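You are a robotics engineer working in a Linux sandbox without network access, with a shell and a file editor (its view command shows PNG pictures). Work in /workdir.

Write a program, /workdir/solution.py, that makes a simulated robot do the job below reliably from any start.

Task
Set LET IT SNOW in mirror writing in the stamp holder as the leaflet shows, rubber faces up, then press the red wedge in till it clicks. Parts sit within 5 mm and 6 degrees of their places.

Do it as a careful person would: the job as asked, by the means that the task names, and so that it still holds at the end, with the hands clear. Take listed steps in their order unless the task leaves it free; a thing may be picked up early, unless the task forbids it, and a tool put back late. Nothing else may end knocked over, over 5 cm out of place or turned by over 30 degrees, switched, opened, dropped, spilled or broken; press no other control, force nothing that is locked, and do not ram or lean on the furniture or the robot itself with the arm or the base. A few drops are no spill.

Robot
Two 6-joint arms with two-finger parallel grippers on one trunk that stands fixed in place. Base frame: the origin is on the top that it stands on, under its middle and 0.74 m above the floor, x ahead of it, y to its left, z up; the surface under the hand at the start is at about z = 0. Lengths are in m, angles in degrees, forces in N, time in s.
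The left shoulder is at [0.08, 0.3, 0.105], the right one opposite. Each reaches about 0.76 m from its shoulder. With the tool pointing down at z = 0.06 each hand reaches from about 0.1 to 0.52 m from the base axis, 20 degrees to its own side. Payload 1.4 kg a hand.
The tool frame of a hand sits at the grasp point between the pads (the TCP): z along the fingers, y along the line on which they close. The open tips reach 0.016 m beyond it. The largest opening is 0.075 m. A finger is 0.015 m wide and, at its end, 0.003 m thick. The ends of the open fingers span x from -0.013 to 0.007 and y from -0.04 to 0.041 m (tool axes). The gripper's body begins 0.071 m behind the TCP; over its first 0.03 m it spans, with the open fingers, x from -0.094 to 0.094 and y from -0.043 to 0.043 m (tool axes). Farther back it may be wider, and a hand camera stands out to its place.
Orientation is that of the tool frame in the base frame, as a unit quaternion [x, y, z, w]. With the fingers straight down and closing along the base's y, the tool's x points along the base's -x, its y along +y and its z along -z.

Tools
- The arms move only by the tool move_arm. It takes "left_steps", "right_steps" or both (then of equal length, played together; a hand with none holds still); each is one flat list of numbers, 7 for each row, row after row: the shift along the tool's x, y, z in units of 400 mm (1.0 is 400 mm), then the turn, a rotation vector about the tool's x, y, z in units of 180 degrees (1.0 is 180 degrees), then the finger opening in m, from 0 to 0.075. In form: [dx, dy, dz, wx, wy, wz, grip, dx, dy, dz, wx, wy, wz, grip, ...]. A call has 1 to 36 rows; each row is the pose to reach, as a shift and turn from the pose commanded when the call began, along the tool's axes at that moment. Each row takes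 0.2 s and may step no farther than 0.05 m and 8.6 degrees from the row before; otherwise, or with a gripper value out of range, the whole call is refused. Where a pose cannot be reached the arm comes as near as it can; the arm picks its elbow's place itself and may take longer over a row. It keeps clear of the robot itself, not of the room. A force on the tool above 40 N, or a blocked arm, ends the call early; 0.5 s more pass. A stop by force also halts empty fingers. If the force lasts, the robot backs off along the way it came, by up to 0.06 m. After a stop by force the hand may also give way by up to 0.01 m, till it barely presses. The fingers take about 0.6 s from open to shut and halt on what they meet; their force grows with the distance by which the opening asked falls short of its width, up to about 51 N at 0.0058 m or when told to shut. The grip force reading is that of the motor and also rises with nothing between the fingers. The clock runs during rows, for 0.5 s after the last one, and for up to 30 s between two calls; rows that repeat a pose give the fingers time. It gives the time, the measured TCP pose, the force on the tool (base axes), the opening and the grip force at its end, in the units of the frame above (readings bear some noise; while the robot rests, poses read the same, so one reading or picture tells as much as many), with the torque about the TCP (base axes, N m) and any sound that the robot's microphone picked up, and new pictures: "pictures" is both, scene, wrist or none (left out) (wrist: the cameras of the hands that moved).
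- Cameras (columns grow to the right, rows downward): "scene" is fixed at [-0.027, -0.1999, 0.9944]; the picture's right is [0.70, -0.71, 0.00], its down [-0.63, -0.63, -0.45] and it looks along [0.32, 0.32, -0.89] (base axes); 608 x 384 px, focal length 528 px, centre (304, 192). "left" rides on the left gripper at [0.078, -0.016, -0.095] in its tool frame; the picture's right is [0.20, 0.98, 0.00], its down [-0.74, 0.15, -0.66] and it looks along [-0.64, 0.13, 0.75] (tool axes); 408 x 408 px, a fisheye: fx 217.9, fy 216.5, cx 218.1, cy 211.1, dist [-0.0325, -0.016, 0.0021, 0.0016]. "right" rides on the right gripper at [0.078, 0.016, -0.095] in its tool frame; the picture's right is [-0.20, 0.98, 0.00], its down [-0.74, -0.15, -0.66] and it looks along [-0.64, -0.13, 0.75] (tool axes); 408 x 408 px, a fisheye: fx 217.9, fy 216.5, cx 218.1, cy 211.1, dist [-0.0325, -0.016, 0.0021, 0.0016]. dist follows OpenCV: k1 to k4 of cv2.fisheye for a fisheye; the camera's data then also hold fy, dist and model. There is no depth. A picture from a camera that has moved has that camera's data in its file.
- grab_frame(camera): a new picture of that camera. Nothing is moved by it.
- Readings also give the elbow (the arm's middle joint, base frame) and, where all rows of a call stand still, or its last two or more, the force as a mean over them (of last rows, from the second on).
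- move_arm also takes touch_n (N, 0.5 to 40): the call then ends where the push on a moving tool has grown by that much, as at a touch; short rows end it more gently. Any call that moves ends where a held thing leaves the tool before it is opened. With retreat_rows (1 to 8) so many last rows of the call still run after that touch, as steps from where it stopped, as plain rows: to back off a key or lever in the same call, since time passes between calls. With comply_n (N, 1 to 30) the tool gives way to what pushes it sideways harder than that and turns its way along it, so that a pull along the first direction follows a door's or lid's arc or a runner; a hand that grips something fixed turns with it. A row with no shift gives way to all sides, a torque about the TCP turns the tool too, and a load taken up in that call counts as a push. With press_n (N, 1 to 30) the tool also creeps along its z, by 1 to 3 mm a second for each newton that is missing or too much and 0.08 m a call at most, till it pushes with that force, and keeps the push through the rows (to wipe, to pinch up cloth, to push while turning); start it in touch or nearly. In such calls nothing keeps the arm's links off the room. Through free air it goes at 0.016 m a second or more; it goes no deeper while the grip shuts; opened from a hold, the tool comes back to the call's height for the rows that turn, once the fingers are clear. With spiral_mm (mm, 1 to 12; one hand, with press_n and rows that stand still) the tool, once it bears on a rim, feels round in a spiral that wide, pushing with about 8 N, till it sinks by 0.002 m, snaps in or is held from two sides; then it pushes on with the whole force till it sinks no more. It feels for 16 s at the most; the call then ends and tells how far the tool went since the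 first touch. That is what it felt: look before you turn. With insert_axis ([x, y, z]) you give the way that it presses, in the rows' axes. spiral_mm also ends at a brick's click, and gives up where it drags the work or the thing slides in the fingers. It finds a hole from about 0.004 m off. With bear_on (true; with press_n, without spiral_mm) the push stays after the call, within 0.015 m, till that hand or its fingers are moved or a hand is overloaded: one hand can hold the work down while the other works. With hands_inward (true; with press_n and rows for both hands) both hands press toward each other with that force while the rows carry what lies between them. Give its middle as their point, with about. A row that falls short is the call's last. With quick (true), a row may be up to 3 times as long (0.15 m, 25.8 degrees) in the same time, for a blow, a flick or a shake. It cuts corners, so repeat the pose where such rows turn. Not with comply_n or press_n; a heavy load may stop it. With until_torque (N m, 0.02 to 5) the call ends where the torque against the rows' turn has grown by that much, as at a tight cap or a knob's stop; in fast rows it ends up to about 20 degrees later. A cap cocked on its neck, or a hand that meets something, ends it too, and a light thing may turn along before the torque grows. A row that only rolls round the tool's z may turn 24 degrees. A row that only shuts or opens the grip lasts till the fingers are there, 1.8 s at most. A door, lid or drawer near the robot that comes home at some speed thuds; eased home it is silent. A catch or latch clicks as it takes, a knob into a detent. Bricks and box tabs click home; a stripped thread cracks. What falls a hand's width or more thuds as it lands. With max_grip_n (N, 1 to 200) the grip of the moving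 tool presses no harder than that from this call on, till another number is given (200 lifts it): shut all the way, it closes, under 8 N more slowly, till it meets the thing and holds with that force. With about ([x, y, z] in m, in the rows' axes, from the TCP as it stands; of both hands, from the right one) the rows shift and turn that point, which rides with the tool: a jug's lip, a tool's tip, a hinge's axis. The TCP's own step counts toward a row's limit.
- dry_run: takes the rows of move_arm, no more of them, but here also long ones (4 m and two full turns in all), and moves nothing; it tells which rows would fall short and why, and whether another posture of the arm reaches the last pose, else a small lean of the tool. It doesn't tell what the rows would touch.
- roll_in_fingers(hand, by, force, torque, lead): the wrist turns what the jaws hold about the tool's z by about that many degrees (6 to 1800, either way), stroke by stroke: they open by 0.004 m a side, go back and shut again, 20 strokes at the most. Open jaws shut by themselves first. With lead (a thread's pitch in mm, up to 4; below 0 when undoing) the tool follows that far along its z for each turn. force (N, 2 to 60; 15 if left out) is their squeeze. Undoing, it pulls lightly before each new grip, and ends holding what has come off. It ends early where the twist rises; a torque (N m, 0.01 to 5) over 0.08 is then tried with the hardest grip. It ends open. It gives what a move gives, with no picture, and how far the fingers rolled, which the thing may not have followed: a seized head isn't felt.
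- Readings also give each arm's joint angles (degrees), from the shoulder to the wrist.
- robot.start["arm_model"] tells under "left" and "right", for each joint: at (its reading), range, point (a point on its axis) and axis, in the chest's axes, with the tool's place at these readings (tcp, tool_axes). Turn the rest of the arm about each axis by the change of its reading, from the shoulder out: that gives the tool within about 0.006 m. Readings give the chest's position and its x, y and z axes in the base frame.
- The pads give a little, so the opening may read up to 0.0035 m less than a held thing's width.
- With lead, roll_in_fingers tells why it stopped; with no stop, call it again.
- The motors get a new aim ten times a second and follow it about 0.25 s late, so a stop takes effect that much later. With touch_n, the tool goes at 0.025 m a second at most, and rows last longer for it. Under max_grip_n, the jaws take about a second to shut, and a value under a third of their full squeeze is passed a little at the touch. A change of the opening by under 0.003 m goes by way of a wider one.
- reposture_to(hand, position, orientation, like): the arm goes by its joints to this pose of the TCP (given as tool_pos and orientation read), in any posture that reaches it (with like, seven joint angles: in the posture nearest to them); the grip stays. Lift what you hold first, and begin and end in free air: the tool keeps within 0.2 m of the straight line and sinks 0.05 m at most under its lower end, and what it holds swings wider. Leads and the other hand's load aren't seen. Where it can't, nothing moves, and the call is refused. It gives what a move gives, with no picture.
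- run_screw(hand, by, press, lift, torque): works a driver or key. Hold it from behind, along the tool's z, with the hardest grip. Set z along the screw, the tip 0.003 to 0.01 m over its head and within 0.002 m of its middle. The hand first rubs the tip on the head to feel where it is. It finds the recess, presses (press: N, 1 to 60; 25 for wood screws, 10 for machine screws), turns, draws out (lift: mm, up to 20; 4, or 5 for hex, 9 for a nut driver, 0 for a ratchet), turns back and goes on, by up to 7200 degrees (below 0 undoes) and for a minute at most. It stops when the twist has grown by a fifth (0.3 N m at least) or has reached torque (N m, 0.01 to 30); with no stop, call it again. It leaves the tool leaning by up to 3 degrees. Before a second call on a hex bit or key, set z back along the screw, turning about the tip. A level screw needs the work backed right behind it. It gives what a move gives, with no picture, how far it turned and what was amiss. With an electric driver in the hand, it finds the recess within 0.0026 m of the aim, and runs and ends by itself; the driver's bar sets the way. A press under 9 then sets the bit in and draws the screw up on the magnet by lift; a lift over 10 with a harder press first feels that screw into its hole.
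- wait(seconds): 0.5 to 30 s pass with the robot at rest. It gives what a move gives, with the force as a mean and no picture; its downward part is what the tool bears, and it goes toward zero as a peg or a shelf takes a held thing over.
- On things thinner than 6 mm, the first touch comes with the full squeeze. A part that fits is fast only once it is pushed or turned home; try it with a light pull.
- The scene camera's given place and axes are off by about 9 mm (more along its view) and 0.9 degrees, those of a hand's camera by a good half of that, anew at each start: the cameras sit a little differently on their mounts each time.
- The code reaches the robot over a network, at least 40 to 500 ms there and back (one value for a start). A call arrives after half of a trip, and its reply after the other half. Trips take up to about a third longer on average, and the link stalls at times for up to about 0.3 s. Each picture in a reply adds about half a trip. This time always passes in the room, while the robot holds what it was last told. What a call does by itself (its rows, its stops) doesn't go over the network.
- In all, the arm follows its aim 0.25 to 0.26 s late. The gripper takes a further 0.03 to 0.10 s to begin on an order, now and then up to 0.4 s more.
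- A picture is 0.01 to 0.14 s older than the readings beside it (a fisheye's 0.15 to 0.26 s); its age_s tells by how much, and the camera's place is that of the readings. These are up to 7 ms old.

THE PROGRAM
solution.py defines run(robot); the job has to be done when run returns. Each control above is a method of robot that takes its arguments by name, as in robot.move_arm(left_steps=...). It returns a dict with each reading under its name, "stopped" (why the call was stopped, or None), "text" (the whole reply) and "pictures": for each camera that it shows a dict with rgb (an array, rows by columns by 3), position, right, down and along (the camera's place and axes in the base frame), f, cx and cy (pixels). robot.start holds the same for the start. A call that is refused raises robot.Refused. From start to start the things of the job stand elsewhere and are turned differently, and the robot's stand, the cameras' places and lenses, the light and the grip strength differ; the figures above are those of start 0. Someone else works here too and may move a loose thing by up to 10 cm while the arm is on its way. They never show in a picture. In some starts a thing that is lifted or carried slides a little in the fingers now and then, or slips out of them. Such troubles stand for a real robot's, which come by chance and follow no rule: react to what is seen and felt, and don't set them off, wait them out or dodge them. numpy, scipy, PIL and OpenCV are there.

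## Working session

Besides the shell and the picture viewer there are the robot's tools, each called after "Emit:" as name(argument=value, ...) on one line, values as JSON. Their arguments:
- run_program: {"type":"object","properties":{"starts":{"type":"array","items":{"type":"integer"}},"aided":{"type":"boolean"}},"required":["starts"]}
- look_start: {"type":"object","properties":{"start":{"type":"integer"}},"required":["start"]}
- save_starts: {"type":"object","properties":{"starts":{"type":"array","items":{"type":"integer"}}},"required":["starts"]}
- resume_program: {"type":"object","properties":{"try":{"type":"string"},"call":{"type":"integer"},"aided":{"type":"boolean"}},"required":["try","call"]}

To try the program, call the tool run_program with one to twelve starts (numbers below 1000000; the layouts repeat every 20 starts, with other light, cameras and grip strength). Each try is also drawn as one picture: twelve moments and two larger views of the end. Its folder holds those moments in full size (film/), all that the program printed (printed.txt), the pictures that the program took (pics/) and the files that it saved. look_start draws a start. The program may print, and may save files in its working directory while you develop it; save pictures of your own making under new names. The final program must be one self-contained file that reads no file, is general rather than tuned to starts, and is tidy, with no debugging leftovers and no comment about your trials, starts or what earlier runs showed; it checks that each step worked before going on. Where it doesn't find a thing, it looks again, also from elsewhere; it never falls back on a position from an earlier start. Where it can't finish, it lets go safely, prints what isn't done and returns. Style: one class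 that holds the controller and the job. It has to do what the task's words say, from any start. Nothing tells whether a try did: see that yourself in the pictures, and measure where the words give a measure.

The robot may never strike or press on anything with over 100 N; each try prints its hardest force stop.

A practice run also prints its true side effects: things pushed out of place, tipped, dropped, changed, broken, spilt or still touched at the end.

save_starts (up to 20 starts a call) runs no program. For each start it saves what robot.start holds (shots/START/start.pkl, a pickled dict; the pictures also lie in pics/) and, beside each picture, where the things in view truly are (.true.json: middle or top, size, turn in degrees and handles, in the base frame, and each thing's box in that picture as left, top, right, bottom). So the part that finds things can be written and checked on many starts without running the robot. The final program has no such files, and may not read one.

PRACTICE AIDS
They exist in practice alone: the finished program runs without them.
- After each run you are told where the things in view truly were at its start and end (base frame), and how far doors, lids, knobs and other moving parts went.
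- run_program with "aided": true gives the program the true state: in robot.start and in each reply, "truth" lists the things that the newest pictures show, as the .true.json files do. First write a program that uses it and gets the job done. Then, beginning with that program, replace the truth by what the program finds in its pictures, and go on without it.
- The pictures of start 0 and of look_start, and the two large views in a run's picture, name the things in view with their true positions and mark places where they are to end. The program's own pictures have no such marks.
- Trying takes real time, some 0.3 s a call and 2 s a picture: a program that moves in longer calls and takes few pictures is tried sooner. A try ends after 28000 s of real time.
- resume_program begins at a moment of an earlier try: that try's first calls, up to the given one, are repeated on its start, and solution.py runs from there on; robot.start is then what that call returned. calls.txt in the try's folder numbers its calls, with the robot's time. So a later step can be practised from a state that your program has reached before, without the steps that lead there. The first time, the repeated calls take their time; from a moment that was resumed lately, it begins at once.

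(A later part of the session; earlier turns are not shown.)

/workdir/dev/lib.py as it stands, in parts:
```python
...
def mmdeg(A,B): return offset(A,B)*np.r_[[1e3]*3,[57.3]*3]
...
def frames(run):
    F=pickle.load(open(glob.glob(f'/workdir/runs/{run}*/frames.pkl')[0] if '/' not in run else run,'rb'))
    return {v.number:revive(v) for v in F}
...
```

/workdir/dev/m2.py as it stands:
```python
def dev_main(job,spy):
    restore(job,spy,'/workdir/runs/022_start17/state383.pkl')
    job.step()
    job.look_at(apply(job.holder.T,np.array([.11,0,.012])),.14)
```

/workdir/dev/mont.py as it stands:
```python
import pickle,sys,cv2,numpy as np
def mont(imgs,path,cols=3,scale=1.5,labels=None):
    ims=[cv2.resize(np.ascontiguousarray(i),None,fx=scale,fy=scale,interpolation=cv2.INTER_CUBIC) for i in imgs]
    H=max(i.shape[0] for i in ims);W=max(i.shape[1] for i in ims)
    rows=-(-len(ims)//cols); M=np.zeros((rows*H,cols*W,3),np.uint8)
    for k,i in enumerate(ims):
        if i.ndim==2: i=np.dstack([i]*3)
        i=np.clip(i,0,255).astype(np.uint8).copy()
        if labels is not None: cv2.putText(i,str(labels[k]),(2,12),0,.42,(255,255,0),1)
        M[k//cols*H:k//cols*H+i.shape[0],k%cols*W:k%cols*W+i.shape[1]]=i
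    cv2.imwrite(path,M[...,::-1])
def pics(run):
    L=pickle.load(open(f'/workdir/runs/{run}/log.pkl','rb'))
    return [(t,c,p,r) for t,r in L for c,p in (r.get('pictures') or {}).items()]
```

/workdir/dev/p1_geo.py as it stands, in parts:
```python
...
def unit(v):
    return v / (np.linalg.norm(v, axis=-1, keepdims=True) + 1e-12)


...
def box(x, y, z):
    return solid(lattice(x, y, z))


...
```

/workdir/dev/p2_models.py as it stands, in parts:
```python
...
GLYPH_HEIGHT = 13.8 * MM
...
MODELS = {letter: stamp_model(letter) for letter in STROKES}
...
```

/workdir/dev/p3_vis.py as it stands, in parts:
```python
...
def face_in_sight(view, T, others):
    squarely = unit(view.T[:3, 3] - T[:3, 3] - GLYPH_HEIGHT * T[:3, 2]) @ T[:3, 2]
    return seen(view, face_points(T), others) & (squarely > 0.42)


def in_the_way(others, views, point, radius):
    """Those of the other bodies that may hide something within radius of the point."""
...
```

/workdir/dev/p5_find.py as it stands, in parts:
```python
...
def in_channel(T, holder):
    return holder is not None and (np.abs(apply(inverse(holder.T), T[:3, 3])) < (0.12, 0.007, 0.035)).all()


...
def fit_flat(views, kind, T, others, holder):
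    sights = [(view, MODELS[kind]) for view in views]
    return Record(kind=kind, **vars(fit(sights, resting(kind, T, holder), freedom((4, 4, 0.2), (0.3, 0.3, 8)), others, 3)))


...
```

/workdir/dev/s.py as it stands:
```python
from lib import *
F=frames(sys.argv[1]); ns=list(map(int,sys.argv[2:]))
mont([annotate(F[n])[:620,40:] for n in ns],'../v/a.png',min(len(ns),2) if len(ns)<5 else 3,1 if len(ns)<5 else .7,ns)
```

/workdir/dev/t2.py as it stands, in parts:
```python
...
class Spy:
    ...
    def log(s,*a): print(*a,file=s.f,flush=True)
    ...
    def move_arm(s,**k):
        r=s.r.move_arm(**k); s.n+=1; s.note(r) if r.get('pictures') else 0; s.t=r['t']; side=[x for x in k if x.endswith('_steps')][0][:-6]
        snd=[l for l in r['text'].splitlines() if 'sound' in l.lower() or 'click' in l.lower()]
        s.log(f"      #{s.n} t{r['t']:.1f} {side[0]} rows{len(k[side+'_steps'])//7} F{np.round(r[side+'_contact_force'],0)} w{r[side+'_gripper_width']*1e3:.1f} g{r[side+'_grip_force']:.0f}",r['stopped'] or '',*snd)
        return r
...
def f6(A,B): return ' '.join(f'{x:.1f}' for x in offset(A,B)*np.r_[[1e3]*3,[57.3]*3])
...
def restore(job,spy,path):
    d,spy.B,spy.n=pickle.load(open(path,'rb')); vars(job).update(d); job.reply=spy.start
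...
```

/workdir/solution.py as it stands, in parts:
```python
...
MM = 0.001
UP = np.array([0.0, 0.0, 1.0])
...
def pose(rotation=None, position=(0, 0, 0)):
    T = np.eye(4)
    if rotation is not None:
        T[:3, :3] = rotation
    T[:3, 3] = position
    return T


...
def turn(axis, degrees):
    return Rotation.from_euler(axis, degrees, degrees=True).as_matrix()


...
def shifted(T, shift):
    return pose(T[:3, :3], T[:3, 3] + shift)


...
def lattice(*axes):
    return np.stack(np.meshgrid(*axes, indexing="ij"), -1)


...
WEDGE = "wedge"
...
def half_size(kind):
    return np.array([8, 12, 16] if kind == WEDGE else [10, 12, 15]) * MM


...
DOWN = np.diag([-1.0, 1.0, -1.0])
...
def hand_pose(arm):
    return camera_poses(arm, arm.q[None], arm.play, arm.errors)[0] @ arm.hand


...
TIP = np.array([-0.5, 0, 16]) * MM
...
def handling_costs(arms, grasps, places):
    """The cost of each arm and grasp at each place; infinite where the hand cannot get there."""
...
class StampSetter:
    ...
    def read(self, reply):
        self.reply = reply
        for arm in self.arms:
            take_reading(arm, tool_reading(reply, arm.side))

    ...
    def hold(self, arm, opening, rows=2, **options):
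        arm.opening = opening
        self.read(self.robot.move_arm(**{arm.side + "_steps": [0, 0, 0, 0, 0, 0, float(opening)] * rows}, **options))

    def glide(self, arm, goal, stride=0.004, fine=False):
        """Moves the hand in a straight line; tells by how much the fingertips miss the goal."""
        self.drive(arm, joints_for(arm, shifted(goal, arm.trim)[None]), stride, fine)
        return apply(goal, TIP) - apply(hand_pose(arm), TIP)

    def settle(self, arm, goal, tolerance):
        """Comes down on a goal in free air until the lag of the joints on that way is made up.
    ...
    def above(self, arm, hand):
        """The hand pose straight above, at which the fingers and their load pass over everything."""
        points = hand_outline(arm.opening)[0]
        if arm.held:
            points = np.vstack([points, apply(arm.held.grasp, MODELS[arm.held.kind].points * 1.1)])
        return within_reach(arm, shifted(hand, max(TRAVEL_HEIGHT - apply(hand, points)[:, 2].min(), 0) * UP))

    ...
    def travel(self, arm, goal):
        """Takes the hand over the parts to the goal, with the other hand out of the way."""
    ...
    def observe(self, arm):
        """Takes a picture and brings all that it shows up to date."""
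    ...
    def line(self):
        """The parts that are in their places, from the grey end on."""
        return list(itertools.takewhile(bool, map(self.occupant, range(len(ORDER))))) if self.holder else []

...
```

Emit:
resume_program(try="022_start17", call=383, aided=true)

```text
start 17: the program ran to its end; ended at 932 s after 19 calls; force stops 0; side effects: type t is still touched; picture: runs/023_start17/film.png
truly, at the start (base frame, m): stamp holder middle [0.26, 0.12, 0.021], turned -90.0 degrees; letter w stamp middle [0.44, 0.154, 0.024], turned -54.0 degrees; letter o stamp middle [0.329, 0.023, 0.024], turned 37.0 degrees; letter n stamp middle [0.34, -0.036, 0.024], turned -28.0 degrees; letter s stamp middle [0.443, 0.221, 0.024], turned 69.0 degrees; snowflake stamp middle [0.292, 0.338, 0.024], turned -172.0 degrees; letter t stamp middle [0.459, 0.356, 0.024], turned 78.0 degrees; letter i stamp middle [0.393, 0.159, 0.024], turned -30.0 degrees; snowflake stamp middle [0.184, 0.092, 0.024], turned 172.0 degrees; letter t stamp middle [0.171, 0.005, 0.024], turned 178.0 degrees; letter e stamp middle [0.443, 0.04, 0.024], turned 81.0 degrees; letter l stamp middle [0.304, -0.158, 0.024], turned -68.0 degrees; locking wedge middle [0.387, -0.01, 0.025], turned 14.0 degrees; letter h stamp middle [0.415, 0.33, 0.024], turned -90.0 degrees; letter a stamp middle [0.345, 0.12, 0.024], turned -90.0 degrees; blue project board middle [0.32, 0.12, 0.009], turned -90.0 degrees
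truly, at the end (base frame, m): stamp holder middle [0.26, 0.12, 0.021], turned -90.0 degrees; letter w stamp middle [0.26, 0.23, 0.036], turned -90.0 degrees; letter o stamp middle [0.26, 0.21, 0.036], turned 90.0 degrees; letter n stamp middle [0.26, 0.19, 0.036], turned -90.0 degrees; letter s stamp middle [0.26, 0.17, 0.036], turned 90.0 degrees; snowflake stamp middle [0.26, 0.15, 0.036], turned 90.0 degrees; letter t stamp middle [0.26, 0.07, 0.036], turned -90.0 degrees; letter i stamp middle [0.26, 0.11, 0.036], turned -90.0 degrees; snowflake stamp middle [0.26, 0.09, 0.036], turned 90.0 degrees; letter t stamp middle [0.26, 0.13, 0.036], turned -90.0 degrees; letter e stamp middle [0.26, 0.049, 0.036], turned -91.0 degrees; letter l stamp middle [0.26, 0.029, 0.036], turned -90.0 degrees; locking wedge middle [0.26, 0.009, 0.037], turned -90.0 degrees; letter a stamp middle [0.345, 0.12, 0.024], turned -90.0 degrees; blue project board middle [0.32, 0.12, 0.009], turned -90.0 degrees; letter h stamp middle [0.415, 0.33, 0.024], turned -90.0 degrees
0.03, 0.03, 0.03]
right_gripper_width: 0.0
right_grip_force: 45.5
r {'stopped': None, 't': 912.1, 'chest position': [-0.0001, -0.0, 0.1049], 'chest axes': [[1.0, 0.0, 0.0001], [0.0, 1.0, 0.0], [-0.0001, 0.0, 1.0]]}
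20 t: 914.9
left_tool_pos: [0.2322, 0.4532, 0.1477]
left_orientation: [-0.346, 0.938, -0.017, -0.023]
left_contact_force: [-0.1, 0.3, 0.5]
left_mean force: [0.3, 0.35, 0.07]
left_torque: [0.01, 0.0, -0.03]
left_gripper_width: 0.0749
left_grip_force: 0.0
left_joint angles: [-41.9, 3.4, 0.0, 96.5, 83.1, 89.2, -1.4]
left_elbow: [0.0871, 0.324, 0.3688]
right_tool_pos: [0.2615, 0.0077, 0.0686]
right_orientation: [0.028, 1.0, -0.004, 0.009]
right_contact_force: [3.2, 0.5, 21.5]
right_mean force: [3.14, -0.4, 19.84]
right_torque: [-0.03, 0.03, -0.02]
right_gripper_width: 0.0
right_grip_force: 46.0
right {'stopped': None, 't': 914.9, 'chest position': [-0.0001, -0.0, 0.1049], 'chest axes': [[1.0, 0.0, 0.0002], [0.0, 1.0, 0.0], [-0.0002, 0.0, 1.0]]}
25 t: 917.8
left_tool_pos: [0.2322, 0.4532, 0.1477]
left_orientation: [-0.346, 0.938, -0.017, -0.023]
left_contact_force: [1.3, -0.5, -0.6]
left_mean force: [0.32, 0.53, -0.09]
left_torque: [0.06, 0.02, -0.03]
left_gripper_width: 0.0749
left_grip_force: 0.1
left_joint angles: [-41.9, 3.4, 0.0, 96.5, 83.2, 89.2, -1.4]
left_elbow: [0.0871, 0.324, 0.3688]
right_tool_pos: [0.2606, 0.0064, 0.0668]
right_orientation: [0.028, 1.0, -0.004, 0.006]
right_contact_force: [3.3, -1.3, 25.4]
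right_mean force: [3.33, -1.19, 24.12]
right_torque: [0.0, -0.01, 0.01]
right_gripper_width: 0.0
right_grip_force: 45.5
r {'stopped': None, 't': 917.8, 'chest position': [-0.0001, -0.0, 0.1049], 'chest axes': [[1.0, 0.0, 0.0002], [0.0, 1.0, 0.0], [-0.0002, 0.0, 1.0]]}
30 t: 920.6
left_tool_pos: [0.2322, 0.4531, 0.1478]
left_orientation: [-0.346, 0.938, -0.017, -0.023]
left_contact_force: [0.6, -0.2, 0.7]
left_mean force: [0.49, 0.15, -0.1]
left_torque: [0.04, -0.03, -0.03]
left_gripper_width: 0.0749
left_grip_force: 0.2
left_joint angles: [-41.9, 3.4, 0.0, 96.5, 83.2, 89.2, -1.4]
left_elbow: [0.0871, 0.324, 0.3688]
right_tool_pos: [0.2598, 0.0058, 0.0627]
right_orientation: [0.028, 1.0, -0.004, 0.005]
right_contact_force: [4.9, -2.6, 30.2]
right_mean force: [3.57, -1.82, 28.47]
right_torque: [-0.02, -0.03, -0.01]
right_gripper_width: 0.0
right_grip_force: 45.5 {'stopped': None, 't': 920.6, 'chest position': [-0.0001, -0.0, 0.1049], 'chest axes': [[1.0, 0.0, 0.0003], [0.0, 1.0, 0.0], [-0.0003, 0.0, 1.0]]}
t 931.5 calls 402 pics 87 cpu 2
```

```bash
cd /workdir/dev; cut -c1-230 ../runs/023_start17/log.txt; grep -n "right_tool_pos\|right_mean\|^[0-9]* t:" ../runs/023_start17/printed.txt | cut -c1-100; tail -22 ../runs/023_start17/calls.txt | tr '\n' ';'
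```

```text
step
 press wedge@[110.3 -60.5  37. ]/-1/up1.00
  travel right [110.3 -61.   82. ]
   park left
      #384 t882.3 l rows1 F[-1.  2. -2.] w74.9 g0 
      #385 t890.4 l rows36 F[0. 1. 0.] w74.9 g0 
      #386 t891.7 l rows2 F[0. 1. 0.] w74.9 g0 
   <park True 0.1s 
      #387 t895.1 r rows13 F[-2. -2. -1.] w74.9 g0 
  <travel True 0.1s 
  observe right
      #388 t896.5 r rows3 F[-2. -2. -0.] w74.9 g0 
      view86 call#388 located1 surprise -0.7 -1.4 -0.4 -0.4 0.0 -0.6 after 0.3 -0.3 -0.1 -0.1 -0.0 -0.1
  <observe view86 0.3s 
        known HAWONSITT*EL*w | T e[-0.1  1.  -0. ] -0.5 tilt0 ; wedge e[ 0.   0.5 -1. ] -2.0 tilt0 ; holder e[0.2 0.  0. ] 0.1 tilt0
        TRUE holder [ -0. -60.  21.] 0.0 L[91.  0. 15.]0/0 wedge[111.   0.  17.]0/0
      #389 t898.7 r rows2 F[-1. -2. -0.] w0.0 g46 
  glide right [111. -60.  85.] 0.015
      #390 t902.0 r rows12 F[ 0.  1. -0.] w0.0 g45 
  <glide [ 1.6 -0.9  1.4] 0.0s miss -1.6 0.8 -1.4 0.2 0.1 0.1
  glide right [111. -60.  73.]
      #391 t903.6 r rows4 F[-1.  0.  0.] w0.0 g46 
  <glide [ 0.1 -0.1 -0.6] 0.0s miss -0.1 0.0 0.6 0.1 -0.2 0.1
      #392 t906.4 r rows10 F[ 2.  0. 11.] w0.0 g46 
      #393 t909.2 r rows10 F[ 0. -1. 11.] w0.0 g46 
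      #394 t912.1 r rows10 F[ 2. -0. 18.] w0.0 g46 
      #395 t914.9 r rows10 F[ 3.  0. 22.] w0.0 g46 
      #396 t917.8 r rows10 F[ 3. -1. 25.] w0.0 g46 
      #397 t920.6 r rows10 F[ 5. -3. 30.] w0.0 g46 
      #398 t921.9 r rows2 F[-1. -3.  4.] w0.0 g46 
 <press None 0.5s 
<step None 0.5s 
look_at [110.2 -59.8  33. ] 0.14
 travel right [ 46.7 -27.8  86. ]
      #399 t923.5 r rows1 F[-1. -3.  3.] w74.9 g0 
      #400 t925.4 r rows5 F[-1. -3.  2.] w74.9 g0 
      #401 t930.1 r rows17 F[0. 2. 1.] w74.9 g0 
 <travel True 0.1s 
 observe right
      #402 t931.5 r rows3 F[0. 3. 1.] w74.9 g0 
      view87 call#402 located1 surprise 1.5 2.5 -2.5 -0.0 -0.2 0.1 after 0.2 0.3 -0.4 0.0 -0.1 -0.0
 <observe view87 0.3s 
        known HAWONSITT*EL*w | wedge e[-0.3 -0.3 -0. ] -2.1 tilt0 ; holder e[-0.1  0.2  0. ] -0.1 tilt0
        TRUE holder [ -0. -60.  21.] 0.0 L[91.  0. 15.]0/0 wedge[111.   0.  16.]0/0
<look_at view87 0.5s 
1:5 t: 906.4
11:right_tool_pos: [0.2621, 0.0078, 0.0701]
14:right_mean force: [0.51, -0.08, 6.17]
19:10 t: 909.2
29:right_tool_pos: [0.2623, 0.0077, 0.0699]
32:right_mean force: [0.99, -0.17, 10.4]
37:15 t: 912.1
47:right_tool_pos: [0.2617, 0.0077, 0.0691]
50:right_mean force: [2.16, -0.29, 15.31]
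55:20 t: 914.9
65:right_tool_pos: [0.2615, 0.0077, 0.0686]
68:right_mean force: [3.14, -0.4, 19.84]
73:25 t: 917.8
83:right_tool_pos: [0.2606, 0.0064, 0.0668]
86:right_mean force: [3.33, -1.19, 24.12]
91:30 t: 920.6
101:right_tool_pos: [0.2598, 0.0058, 0.0627]
104:right_mean force: [3.57, -1.82, 28.47]
381 876.2 s move_arm;382 879.7 s move_arm;383 881.1 s move_arm;384 882.3 s move_arm;385 890.4 s move_arm;386 891.7 s move_arm;387 895.1 s move_arm;388 896.5 s move_arm;389 898.7 s move_arm;390 902.0 s move_arm;391 903.6 s move_arm;392 906.4 s move_arm;393 909.2 s move_arm;394 912.1 s move_arm;395 914.9 s move_arm;396 917.8 s move_arm;397 920.6 s move_arm;398 921.9 s move_arm;399 923.5 s move_arm;400 925.4 s move_arm;401 930.1 s move_arm;402 931.5 s move_arm;
```

View /workdir/runs/023_start17/film.png

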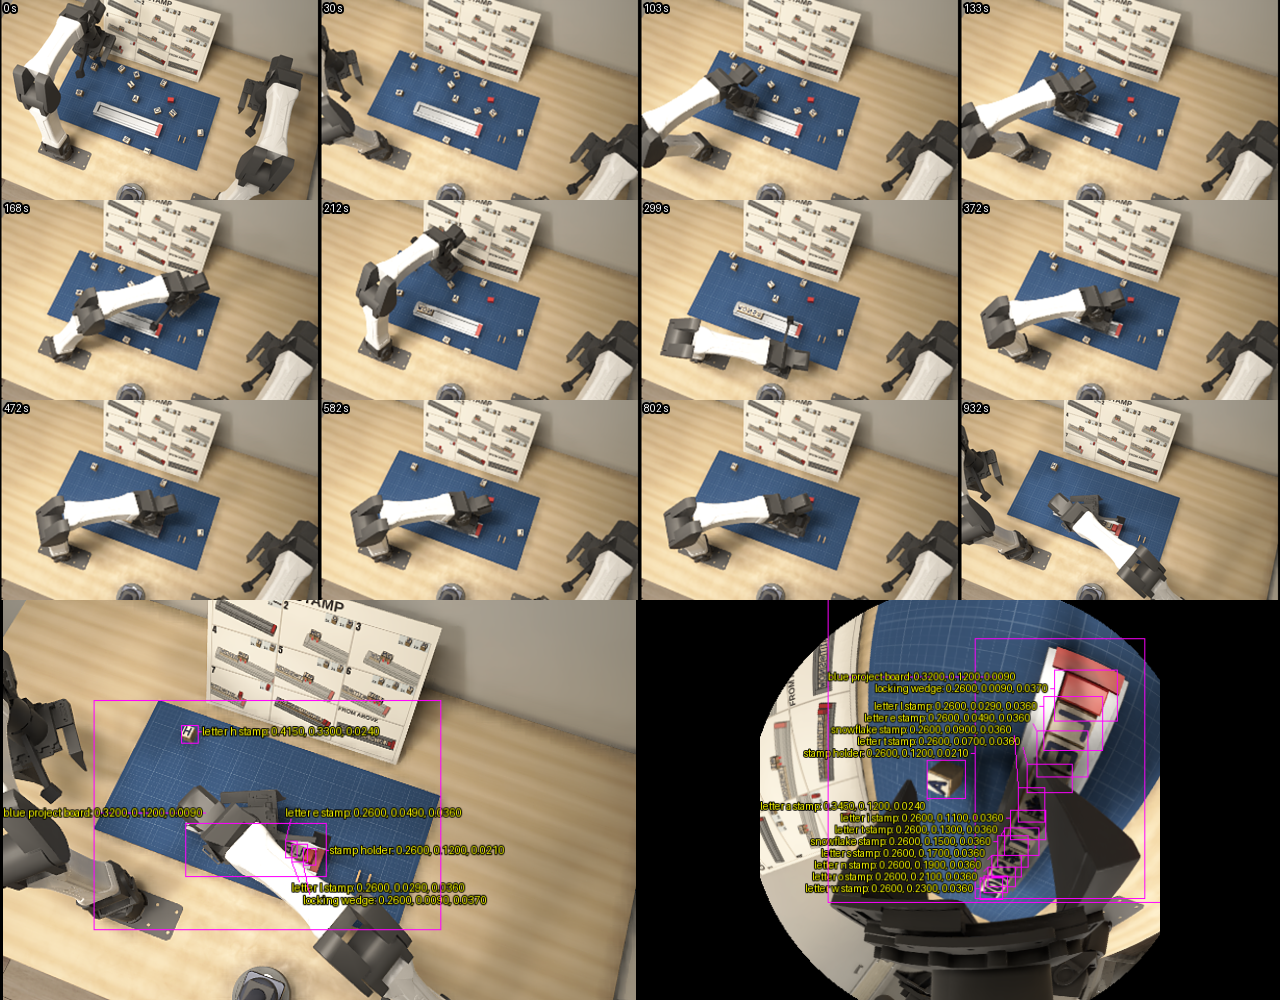

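```bash
cd /workdir/dev; grep -i "click\|sound" ../runs/02[0-3]*/log.txt | head; python - <<'E'
s=open('t2.py').read()
s=s.replace("""snd=[l for l in r['text'].splitlines() if 'sound' in l.lower() or 'click' in l.lower()]""",
"""snd=['TEXT '+l[:200] for l in r['text'].splitlines() if not l.startswith(('t:','left_','right_','chest','stopped'))]+['KEY '+k for k in r if not k.startswith(('left_','right_','chest')) and k not in('t','text','stopped','pictures','truth')]""")
open('t2.py','w').write(s)
open('m2.py','w').write('''def dev_main(job,spy):
    restore(job,spy,'/workdir/runs/022_start17/state383.pkl')
    self=job; wedge=job.line()[-1]; top = half_size(WEDGE)[2] * UP
    arm=job.arms[0]
    turns = [turn("z", yaw) @ DOWN @ turn("XY", tilt) for yaw in (0,90,180,270) for tilt in lattice(*[range(-30, 31, 10)] * 2).reshape(-1, 2)]
    ways = [Record(T=pose(R, top - R @ TIP), cost=0) for R in turns]
    way = ways[handling_costs([arm], ways, wedge.T[None]).argmin()]
    self.travel(arm, self.above(arm, wedge.T @ way.T)); self.observe(arm); self.hold(arm,0.0)
    goal=wedge.T @ way.T
    self.settle(arm, shifted(goal, 4 * MM * UP), (1.5, 1.5, 3))
    for d in range(0,30,2):
        self.glide(arm,shifted(goal,-d*MM*UP))
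        spy.log('AT',d,f6(hand_pose(arm),goal))
        self.hold(arm,0.0,rows=2,pictures='both')
        spy.log([(t['centre'],t['tilt']) for t in spy.fresh if 'wedge' in t['name']])
        if self.reply['stopped'] or self.reply['left_contact_force'][2]>32: break
    self.glide(arm,shifted(goal,0.03*UP)); self.observe(arm)
''')
E
cat p[0-9]_*.py t2.py m2.py > ../solution.py
```

```text
(no output)
```

Emit:
resume_program(try="022_start17", call=383, aided=true)

```text
start 17: the program ran to its end; ended at 933 s after 32 calls; force stops 0; side effects: none; picture: runs/024_start17/film.png
truly, at the start (base frame, m): stamp holder middle [0.26, 0.12, 0.021], turned -90.0 degrees; letter w stamp middle [0.44, 0.154, 0.024], turned -54.0 degrees; letter o stamp middle [0.329, 0.023, 0.024], turned 37.0 degrees; letter n stamp middle [0.34, -0.036, 0.024], turned -28.0 degrees; letter s stamp middle [0.443, 0.221, 0.024], turned 69.0 degrees; snowflake stamp middle [0.292, 0.338, 0.024], turned -172.0 degrees; letter t stamp middle [0.459, 0.356, 0.024], turned 78.0 degrees; letter i stamp middle [0.393, 0.159, 0.024], turned -30.0 degrees; snowflake stamp middle [0.184, 0.092, 0.024], turned 172.0 degrees; letter t stamp middle [0.171, 0.005, 0.024], turned 178.0 degrees; letter e stamp middle [0.443, 0.04, 0.024], turned 81.0 degrees; letter l stamp middle [0.304, -0.158, 0.024], turned -68.0 degrees; locking wedge middle [0.387, -0.01, 0.025], turned 14.0 degrees; letter h stamp middle [0.415, 0.33, 0.024], turned -90.0 degrees; letter a stamp middle [0.345, 0.12, 0.024], turned -90.0 degrees; blue project board middle [0.32, 0.12, 0.009], turned -90.0 degrees
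truly, at the end (base frame, m): stamp holder middle [0.26, 0.12, 0.021], turned -90.0 degrees; letter w stamp middle [0.26, 0.23, 0.036], turned -90.0 degrees; letter o stamp middle [0.26, 0.21, 0.036], turned 90.0 degrees; letter n stamp middle [0.26, 0.19, 0.036], turned -90.0 degrees; letter s stamp middle [0.26, 0.17, 0.036], turned 90.0 degrees; snowflake stamp middle [0.26, 0.15, 0.036], turned 90.0 degrees; letter t stamp middle [0.26, 0.069, 0.036], turned -90.0 degrees; letter i stamp middle [0.26, 0.109, 0.036], turned -89.0 degrees; snowflake stamp middle [0.26, 0.089, 0.036], turned 90.0 degrees; letter t stamp middle [0.26, 0.13, 0.036], turned -90.0 degrees; letter e stamp middle [0.26, 0.049, 0.036], turned -90.0 degrees; letter l stamp middle [0.26, 0.029, 0.036], turned -90.0 degrees; locking wedge middle [0.26, 0.008, 0.037], turned -90.0 degrees; blue project board middle [0.32, 0.12, 0.009], turned -90.0 degrees; letter a stamp middle [0.345, 0.12, 0.024], turned -90.0 degrees; greeting stamp leaflet middle [0.597, 0.124, 0.133], turned -90.0 degrees
t 932.5 calls 415 pics 87 cpu 4
```

```bash
cd /workdir/dev; grep -v "glide" ../runs/024_start17/log.txt | cut -c1-220
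```

```text
travel left [110.3 -61.   82. ]
      #384 t882.3 l rows1 F[-1.  2. -2.] w74.9 g0  TEXT left joints allow a turn about the tool's z of: [60.0, -180.0] KEY left joints allow a turn about the tool's z of
      #385 t886.8 l rows18 F[ 1. -2. -0.] w74.9 g0  TEXT left joints allow a turn about the tool's z of: [170.0, -70.0] KEY left joints allow a turn about the tool's z of
<travel True 0.1s 
observe left
      #386 t888.2 l rows3 F[ 1. -2.  0.] w74.9 g0  TEXT left joints allow a turn about the tool's z of: [170.0, -70.0] KEY left joints allow a turn about the tool's z of
      view86 call#386 located1 surprise -0.5 -1.1 -1.2 -0.4 0.2 1.0 after -0.1 -0.0 -0.2 -0.1 0.0 -0.0
<observe view86 1.4s 
        known HAWONSIT*EL*w | T e[2.  0.5 0.4] -1.8 tilt0 ; wedge e[ 0.1 -0.1 -1. ] 1.0 tilt0 ; holder e[ 0.3 -0.3  0. ] 0.1 tilt0
        TRUE holder [ -0. -60.  21.] 0.0 L[91.  0. 15.]0/0 wedge[111.   0.  17.]0/0
      #387 t891.4 l rows2 F[-0. -0. -1.] w0.0 g46  TEXT left joints allow a turn about the tool's z of: [170.0, -70.0] KEY left joints allow a turn about the tool's z of
      #388 t894.6 l rows12 F[-1.  1. -0.] w0.0 g46  TEXT left joints allow a turn about the tool's z of: [170.0, -70.0] KEY left joints allow a turn about the tool's z of
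      #389 t896.2 l rows4 F[ 0. -1.  1.] w0.0 g46  TEXT left joints allow a turn about the tool's z of: [170.0, -70.0] KEY left joints allow a turn about the tool's z of
      #390 t897.4 l rows2 F[-0.  0.  2.] w0.0 g46  TEXT left joints allow a turn about the tool's z of: [170.0, -60.0] TEXT heard: snap KEY left joints allow a turn about the tool's z of KEY heard
AT 0 0.8 0.2 1.3 -0.0 0.2 0.0
      #391 t898.7 l rows2 F[ 0. -1.  3.] w0.0 g46  TEXT left joints allow a turn about the tool's z of: [170.0, -60.0] KEY left joints allow a turn about the tool's z of
[([0.26, 0.008, 0.037], 0)]
      #392 t900.0 l rows1 F[ 2. -1.  9.] w0.0 g46  TEXT left joints allow a turn about the tool's z of: [170.0, -70.0] KEY left joints allow a turn about the tool's z of
AT 2 0.8 0.0 0.9 -0.0 0.2 0.0
      #393 t901.3 l rows2 F[ 1. -1.  8.] w0.0 g46  TEXT left joints allow a turn about the tool's z of: [170.0, -70.0] KEY left joints allow a turn about the tool's z of
[([0.26, 0.008, 0.037], 0)]
      #394 t902.6 l rows1 F[ 3.  0. 12.] w0.0 g46  TEXT left joints allow a turn about the tool's z of: [170.0, -60.0] KEY left joints allow a turn about the tool's z of
AT 4 0.9 -0.2 -0.0 -0.0 0.1 0.0
      #395 t903.9 l rows2 F[ 2. -1. 13.] w0.0 g46  TEXT left joints allow a turn about the tool's z of: [170.0, -60.0] KEY left joints allow a turn about the tool's z of
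[([0.26, 0.008, 0.037], 0)]
      #396 t905.2 l rows1 F[ 3. -0. 16.] w0.0 g46  TEXT left joints allow a turn about the tool's z of: [170.0, -60.0] KEY left joints allow a turn about the tool's z of
AT 6 0.9 -0.4 -0.5 -0.0 -0.1 0.1
      #397 t906.5 l rows2 F[ 3.  1. 15.] w0.0 g46  TEXT left joints allow a turn about the tool's z of: [170.0, -60.0] KEY left joints allow a turn about the tool's z of
[([0.26, 0.008, 0.037], 0)]
      #398 t907.9 l rows1 F[ 3.  0. 17.] w0.0 g46  TEXT left joints allow a turn about the tool's z of: [170.0, -60.0] KEY left joints allow a turn about the tool's z of
AT 8 1.1 -0.6 -0.6 -0.1 -0.1 0.1
      #399 t909.0 l rows2 F[ 3. -1. 17.] w0.0 g46  TEXT left joints allow a turn about the tool's z of: [170.0, -60.0] KEY left joints allow a turn about the tool's z of
[([0.26, 0.008, 0.037], 0)]
      #400 t910.4 l rows1 F[ 4.  0. 20.] w0.0 g46  TEXT left joints allow a turn about the tool's z of: [170.0, -60.0] KEY left joints allow a turn about the tool's z of
AT 10 1.0 -0.8 -1.0 -0.1 -0.2 0.1
      #401 t911.6 l rows2 F[ 3.  2. 19.] w0.0 g46  TEXT left joints allow a turn about the tool's z of: [170.0, -60.0] KEY left joints allow a turn about the tool's z of
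[([0.26, 0.008, 0.037], 0)]
      #402 t913.0 l rows1 F[ 2.  2. 21.] w0.0 g46  TEXT left joints allow a turn about the tool's z of: [170.0, -60.0] KEY left joints allow a turn about the tool's z of
AT 12 1.0 -1.0 -1.5 -0.1 -0.3 0.1
      #403 t914.2 l rows2 F[ 3.  2. 23.] w0.0 g45  TEXT left joints allow a turn about the tool's z of: [170.0, -60.0] KEY left joints allow a turn about the tool's z of
[([0.26, 0.008, 0.037], 0)]
      #404 t915.6 l rows1 F[ 3.  2. 24.] w0.0 g47  TEXT left joints allow a turn about the tool's z of: [170.0, -70.0] KEY left joints allow a turn about the tool's z of
AT 14 0.4 -1.6 -2.2 -0.4 -0.2 0.1
      #405 t916.8 l rows2 F[ 3.  1. 26.] w0.0 g46  TEXT left joints allow a turn about the tool's z of: [170.0, -70.0] KEY left joints allow a turn about the tool's z of
[([0.26, 0.008, 0.037], 0)]
      #406 t918.1 l rows1 F[ 4.  1. 27.] w0.0 g46  TEXT left joints allow a turn about the tool's z of: [170.0, -60.0] KEY left joints allow a turn about the tool's z of
AT 16 -0.4 -2.4 -3.5 -0.4 -0.2 0.1
      #407 t919.4 l rows2 F[ 5.  2. 28.] w0.0 g46  TEXT left joints allow a turn about the tool's z of: [170.0, -60.0] KEY left joints allow a turn about the tool's z of
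[([0.26, 0.008, 0.037], 0)]
      #408 t920.7 l rows1 F[ 4.  2. 29.] w0.0 g46  TEXT left joints allow a turn about the tool's z of: [170.0, -60.0] KEY left joints allow a turn about the tool's z of
AT 18 -0.5 -2.6 -5.0 -0.5 -0.2 0.1
      #409 t922.0 l rows2 F[ 3.  2. 29.] w0.0 g47  TEXT left joints allow a turn about the tool's z of: [170.0, -60.0] KEY left joints allow a turn about the tool's z of
[([0.26, 0.008, 0.037], 0)]
      #410 t923.3 l rows1 F[ 4.  1. 30.] w0.0 g46  TEXT left joints allow a turn about the tool's z of: [170.0, -70.0] KEY left joints allow a turn about the tool's z of
AT 20 -0.5 -2.8 -6.0 -0.6 -0.1 0.1
      #411 t924.5 l rows2 F[ 5.  2. 29.] w0.0 g46  TEXT left joints allow a turn about the tool's z of: [170.0, -70.0] KEY left joints allow a turn about the tool's z of
[([0.26, 0.008, 0.037], 0)]
      #412 t925.9 l rows1 F[ 4.  1. 33.] w0.0 g46  TEXT left joints allow a turn about the tool's z of: [170.0, -70.0] KEY left joints allow a turn about the tool's z of
AT 22 -0.4 -3.1 -6.5 -0.7 -0.2 0.1
      #413 t927.1 l rows2 F[ 4.  1. 33.] w0.0 g46  TEXT left joints allow a turn about the tool's z of: [170.0, -70.0] KEY left joints allow a turn about the tool's z of
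[([0.26, 0.008, 0.037], 0)]
      #414 t931.0 l rows14 F[ 0.  0. -0.] w0.0 g46  TEXT left joints allow a turn about the tool's z of: [170.0, -70.0] KEY left joints allow a turn about the tool's z of
observe left
      #415 t932.5 l rows3 F[ 1.  0. -1.] w0.0 g46  TEXT left joints allow a turn about the tool's z of: [170.0, -70.0] KEY left joints allow a turn about the tool's z of
      view87 call#415 located1 surprise -1.0 0.2 -0.1 -0.2 0.1 0.0 after -0.2 0.1 -0.2 -0.1 -0.0 -0.0
<observe view87 1.2s 
        known HAWONSIT*L*wT | * e[ 0.1  0.5 -0. ] 1.6 tilt0 ; wedge e[-0.7 -0.6 -0. ] 2.3 tilt0 ; T e[ -5.3   9.2 -12. ] -3.8 tilt0 ; holder e[0.3 0.  0. ] -0.0 tilt0
        TRUE holder [ -0. -60.  21.] 0.0 L[91.  0. 15.]0/0 wedge[112.   0.  16.]0/0
```

```bash
cd /workdir/dev; python s.py 024_start17 86 87
```

```text
(no output)
```

View /workdir/v/a.png

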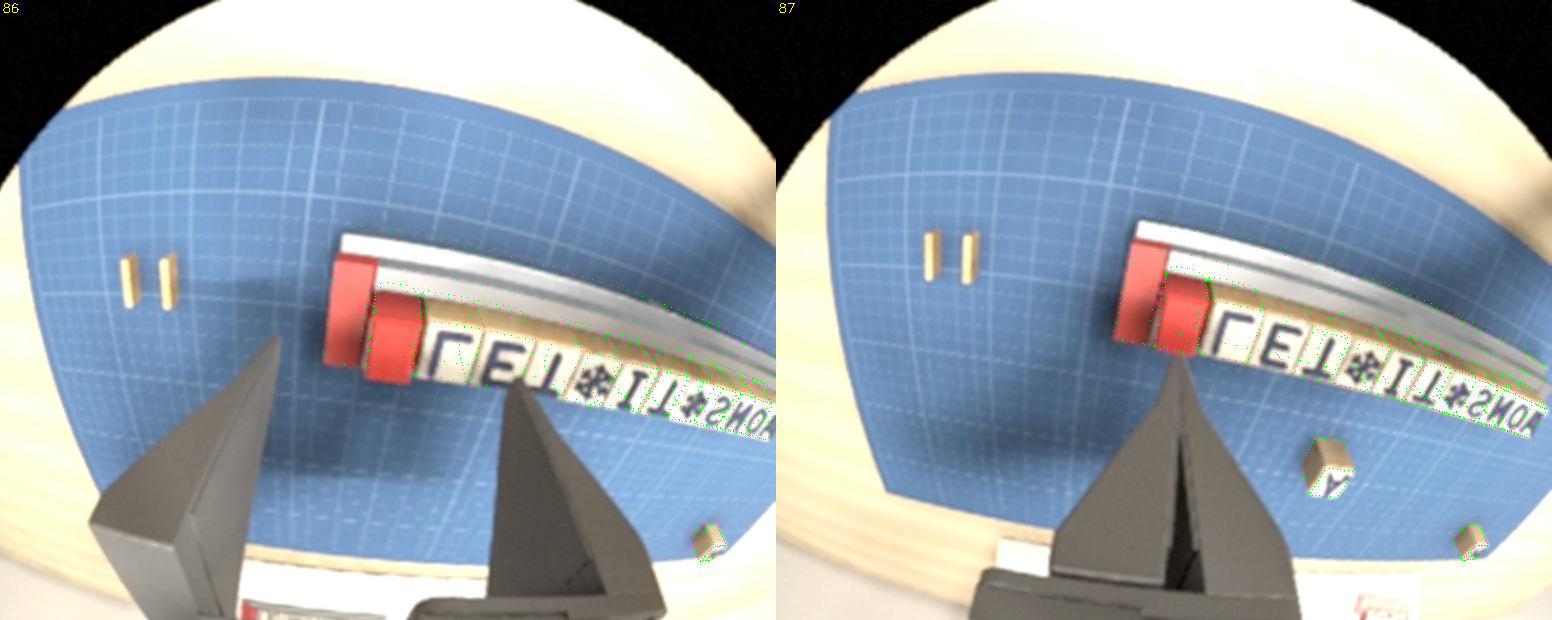

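```bash
cd /workdir/dev; cat > c9.py <<'E'
from lib import *
R=[]
for run in ('020_start2','022_start17','024_start17'):
  for n,v in frames(run).items():
    H=[t[1] for t in v.truth if t[0]=='holder']
    if not H or not hasattr(v,'parts'): continue
    holder=Record(kind='holder',T=H[0]); P=[Record(kind=k,T=T) for k,T,tilt in v.truth if k!='holder' and not tilt and T[2,3]<.04]
    v.fingers=v.fingers[:4]
    if v.prior is not None: v.fingers=v.fingers+[(box((-12, 12), (-13, 13), (-16, 16)), v.T@v.hand@v.prior)]
    for p in P:
        if p.kind==WEDGE or np.linalg.norm(v.T[:3,3]-p.T[:3,3])>.22: continue
        others=[(s,q.T) for q in P+[holder] if q is not p for s in MODELS[q.kind].solids]
        others=in_the_way(others,[v],p.T[:3,3],.03)
        f=face_in_sight(v,p.T,others).mean()
        if f<=.8: continue
        r=fit_flat([v],p.kind,p.T,others,holder); e=mmdeg(r.T,p.T)
        sq=unit(v.T[:3,3]-p.T[:3,3]-GLYPH_HEIGHT*UP)[2]
        R.append((in_channel(p.T,holder),f,sq,np.linalg.norm(v.T[:3,3]-p.T[:3,3]),r.match,r.edges,np.linalg.norm(e[:2]),abs(e[5])))
        if r.match<.7 or R[-1][-2]>1.8 or R[-1][-1]>5: print(run[:3],n,p.kind,np.array(R[-1]))
R=np.array(R)
for c in (0,1): print(c,(R[:,0]==c).sum()); print(np.percentile(R[R[:,0]==c][:,4:],[0,2,10,50,90,98,100],axis=0).T)
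E
python c9.py
```

```text
022 63 * [1.   0.83 0.73 0.18 0.21 0.61 1.65 0.38]
0 139
[[0.71 0.77 0.84 0.95 0.97 0.98 0.98]
 [0.45 0.51 0.55 0.62 0.7  0.77 0.86]
 [0.03 0.03 0.07 0.18 0.46 0.76 0.8 ]
 [0.02 0.04 0.09 0.41 1.09 1.71 2.51]]
1 391
[[0.21 0.78 0.82 0.93 0.97 0.98 0.99]
 [0.12 0.2  0.31 0.46 0.68 0.82 0.91]
 [0.03 0.08 0.18 0.48 0.75 0.99 1.65]
 [0.   0.01 0.06 0.43 1.4  2.47 3.34]]
```

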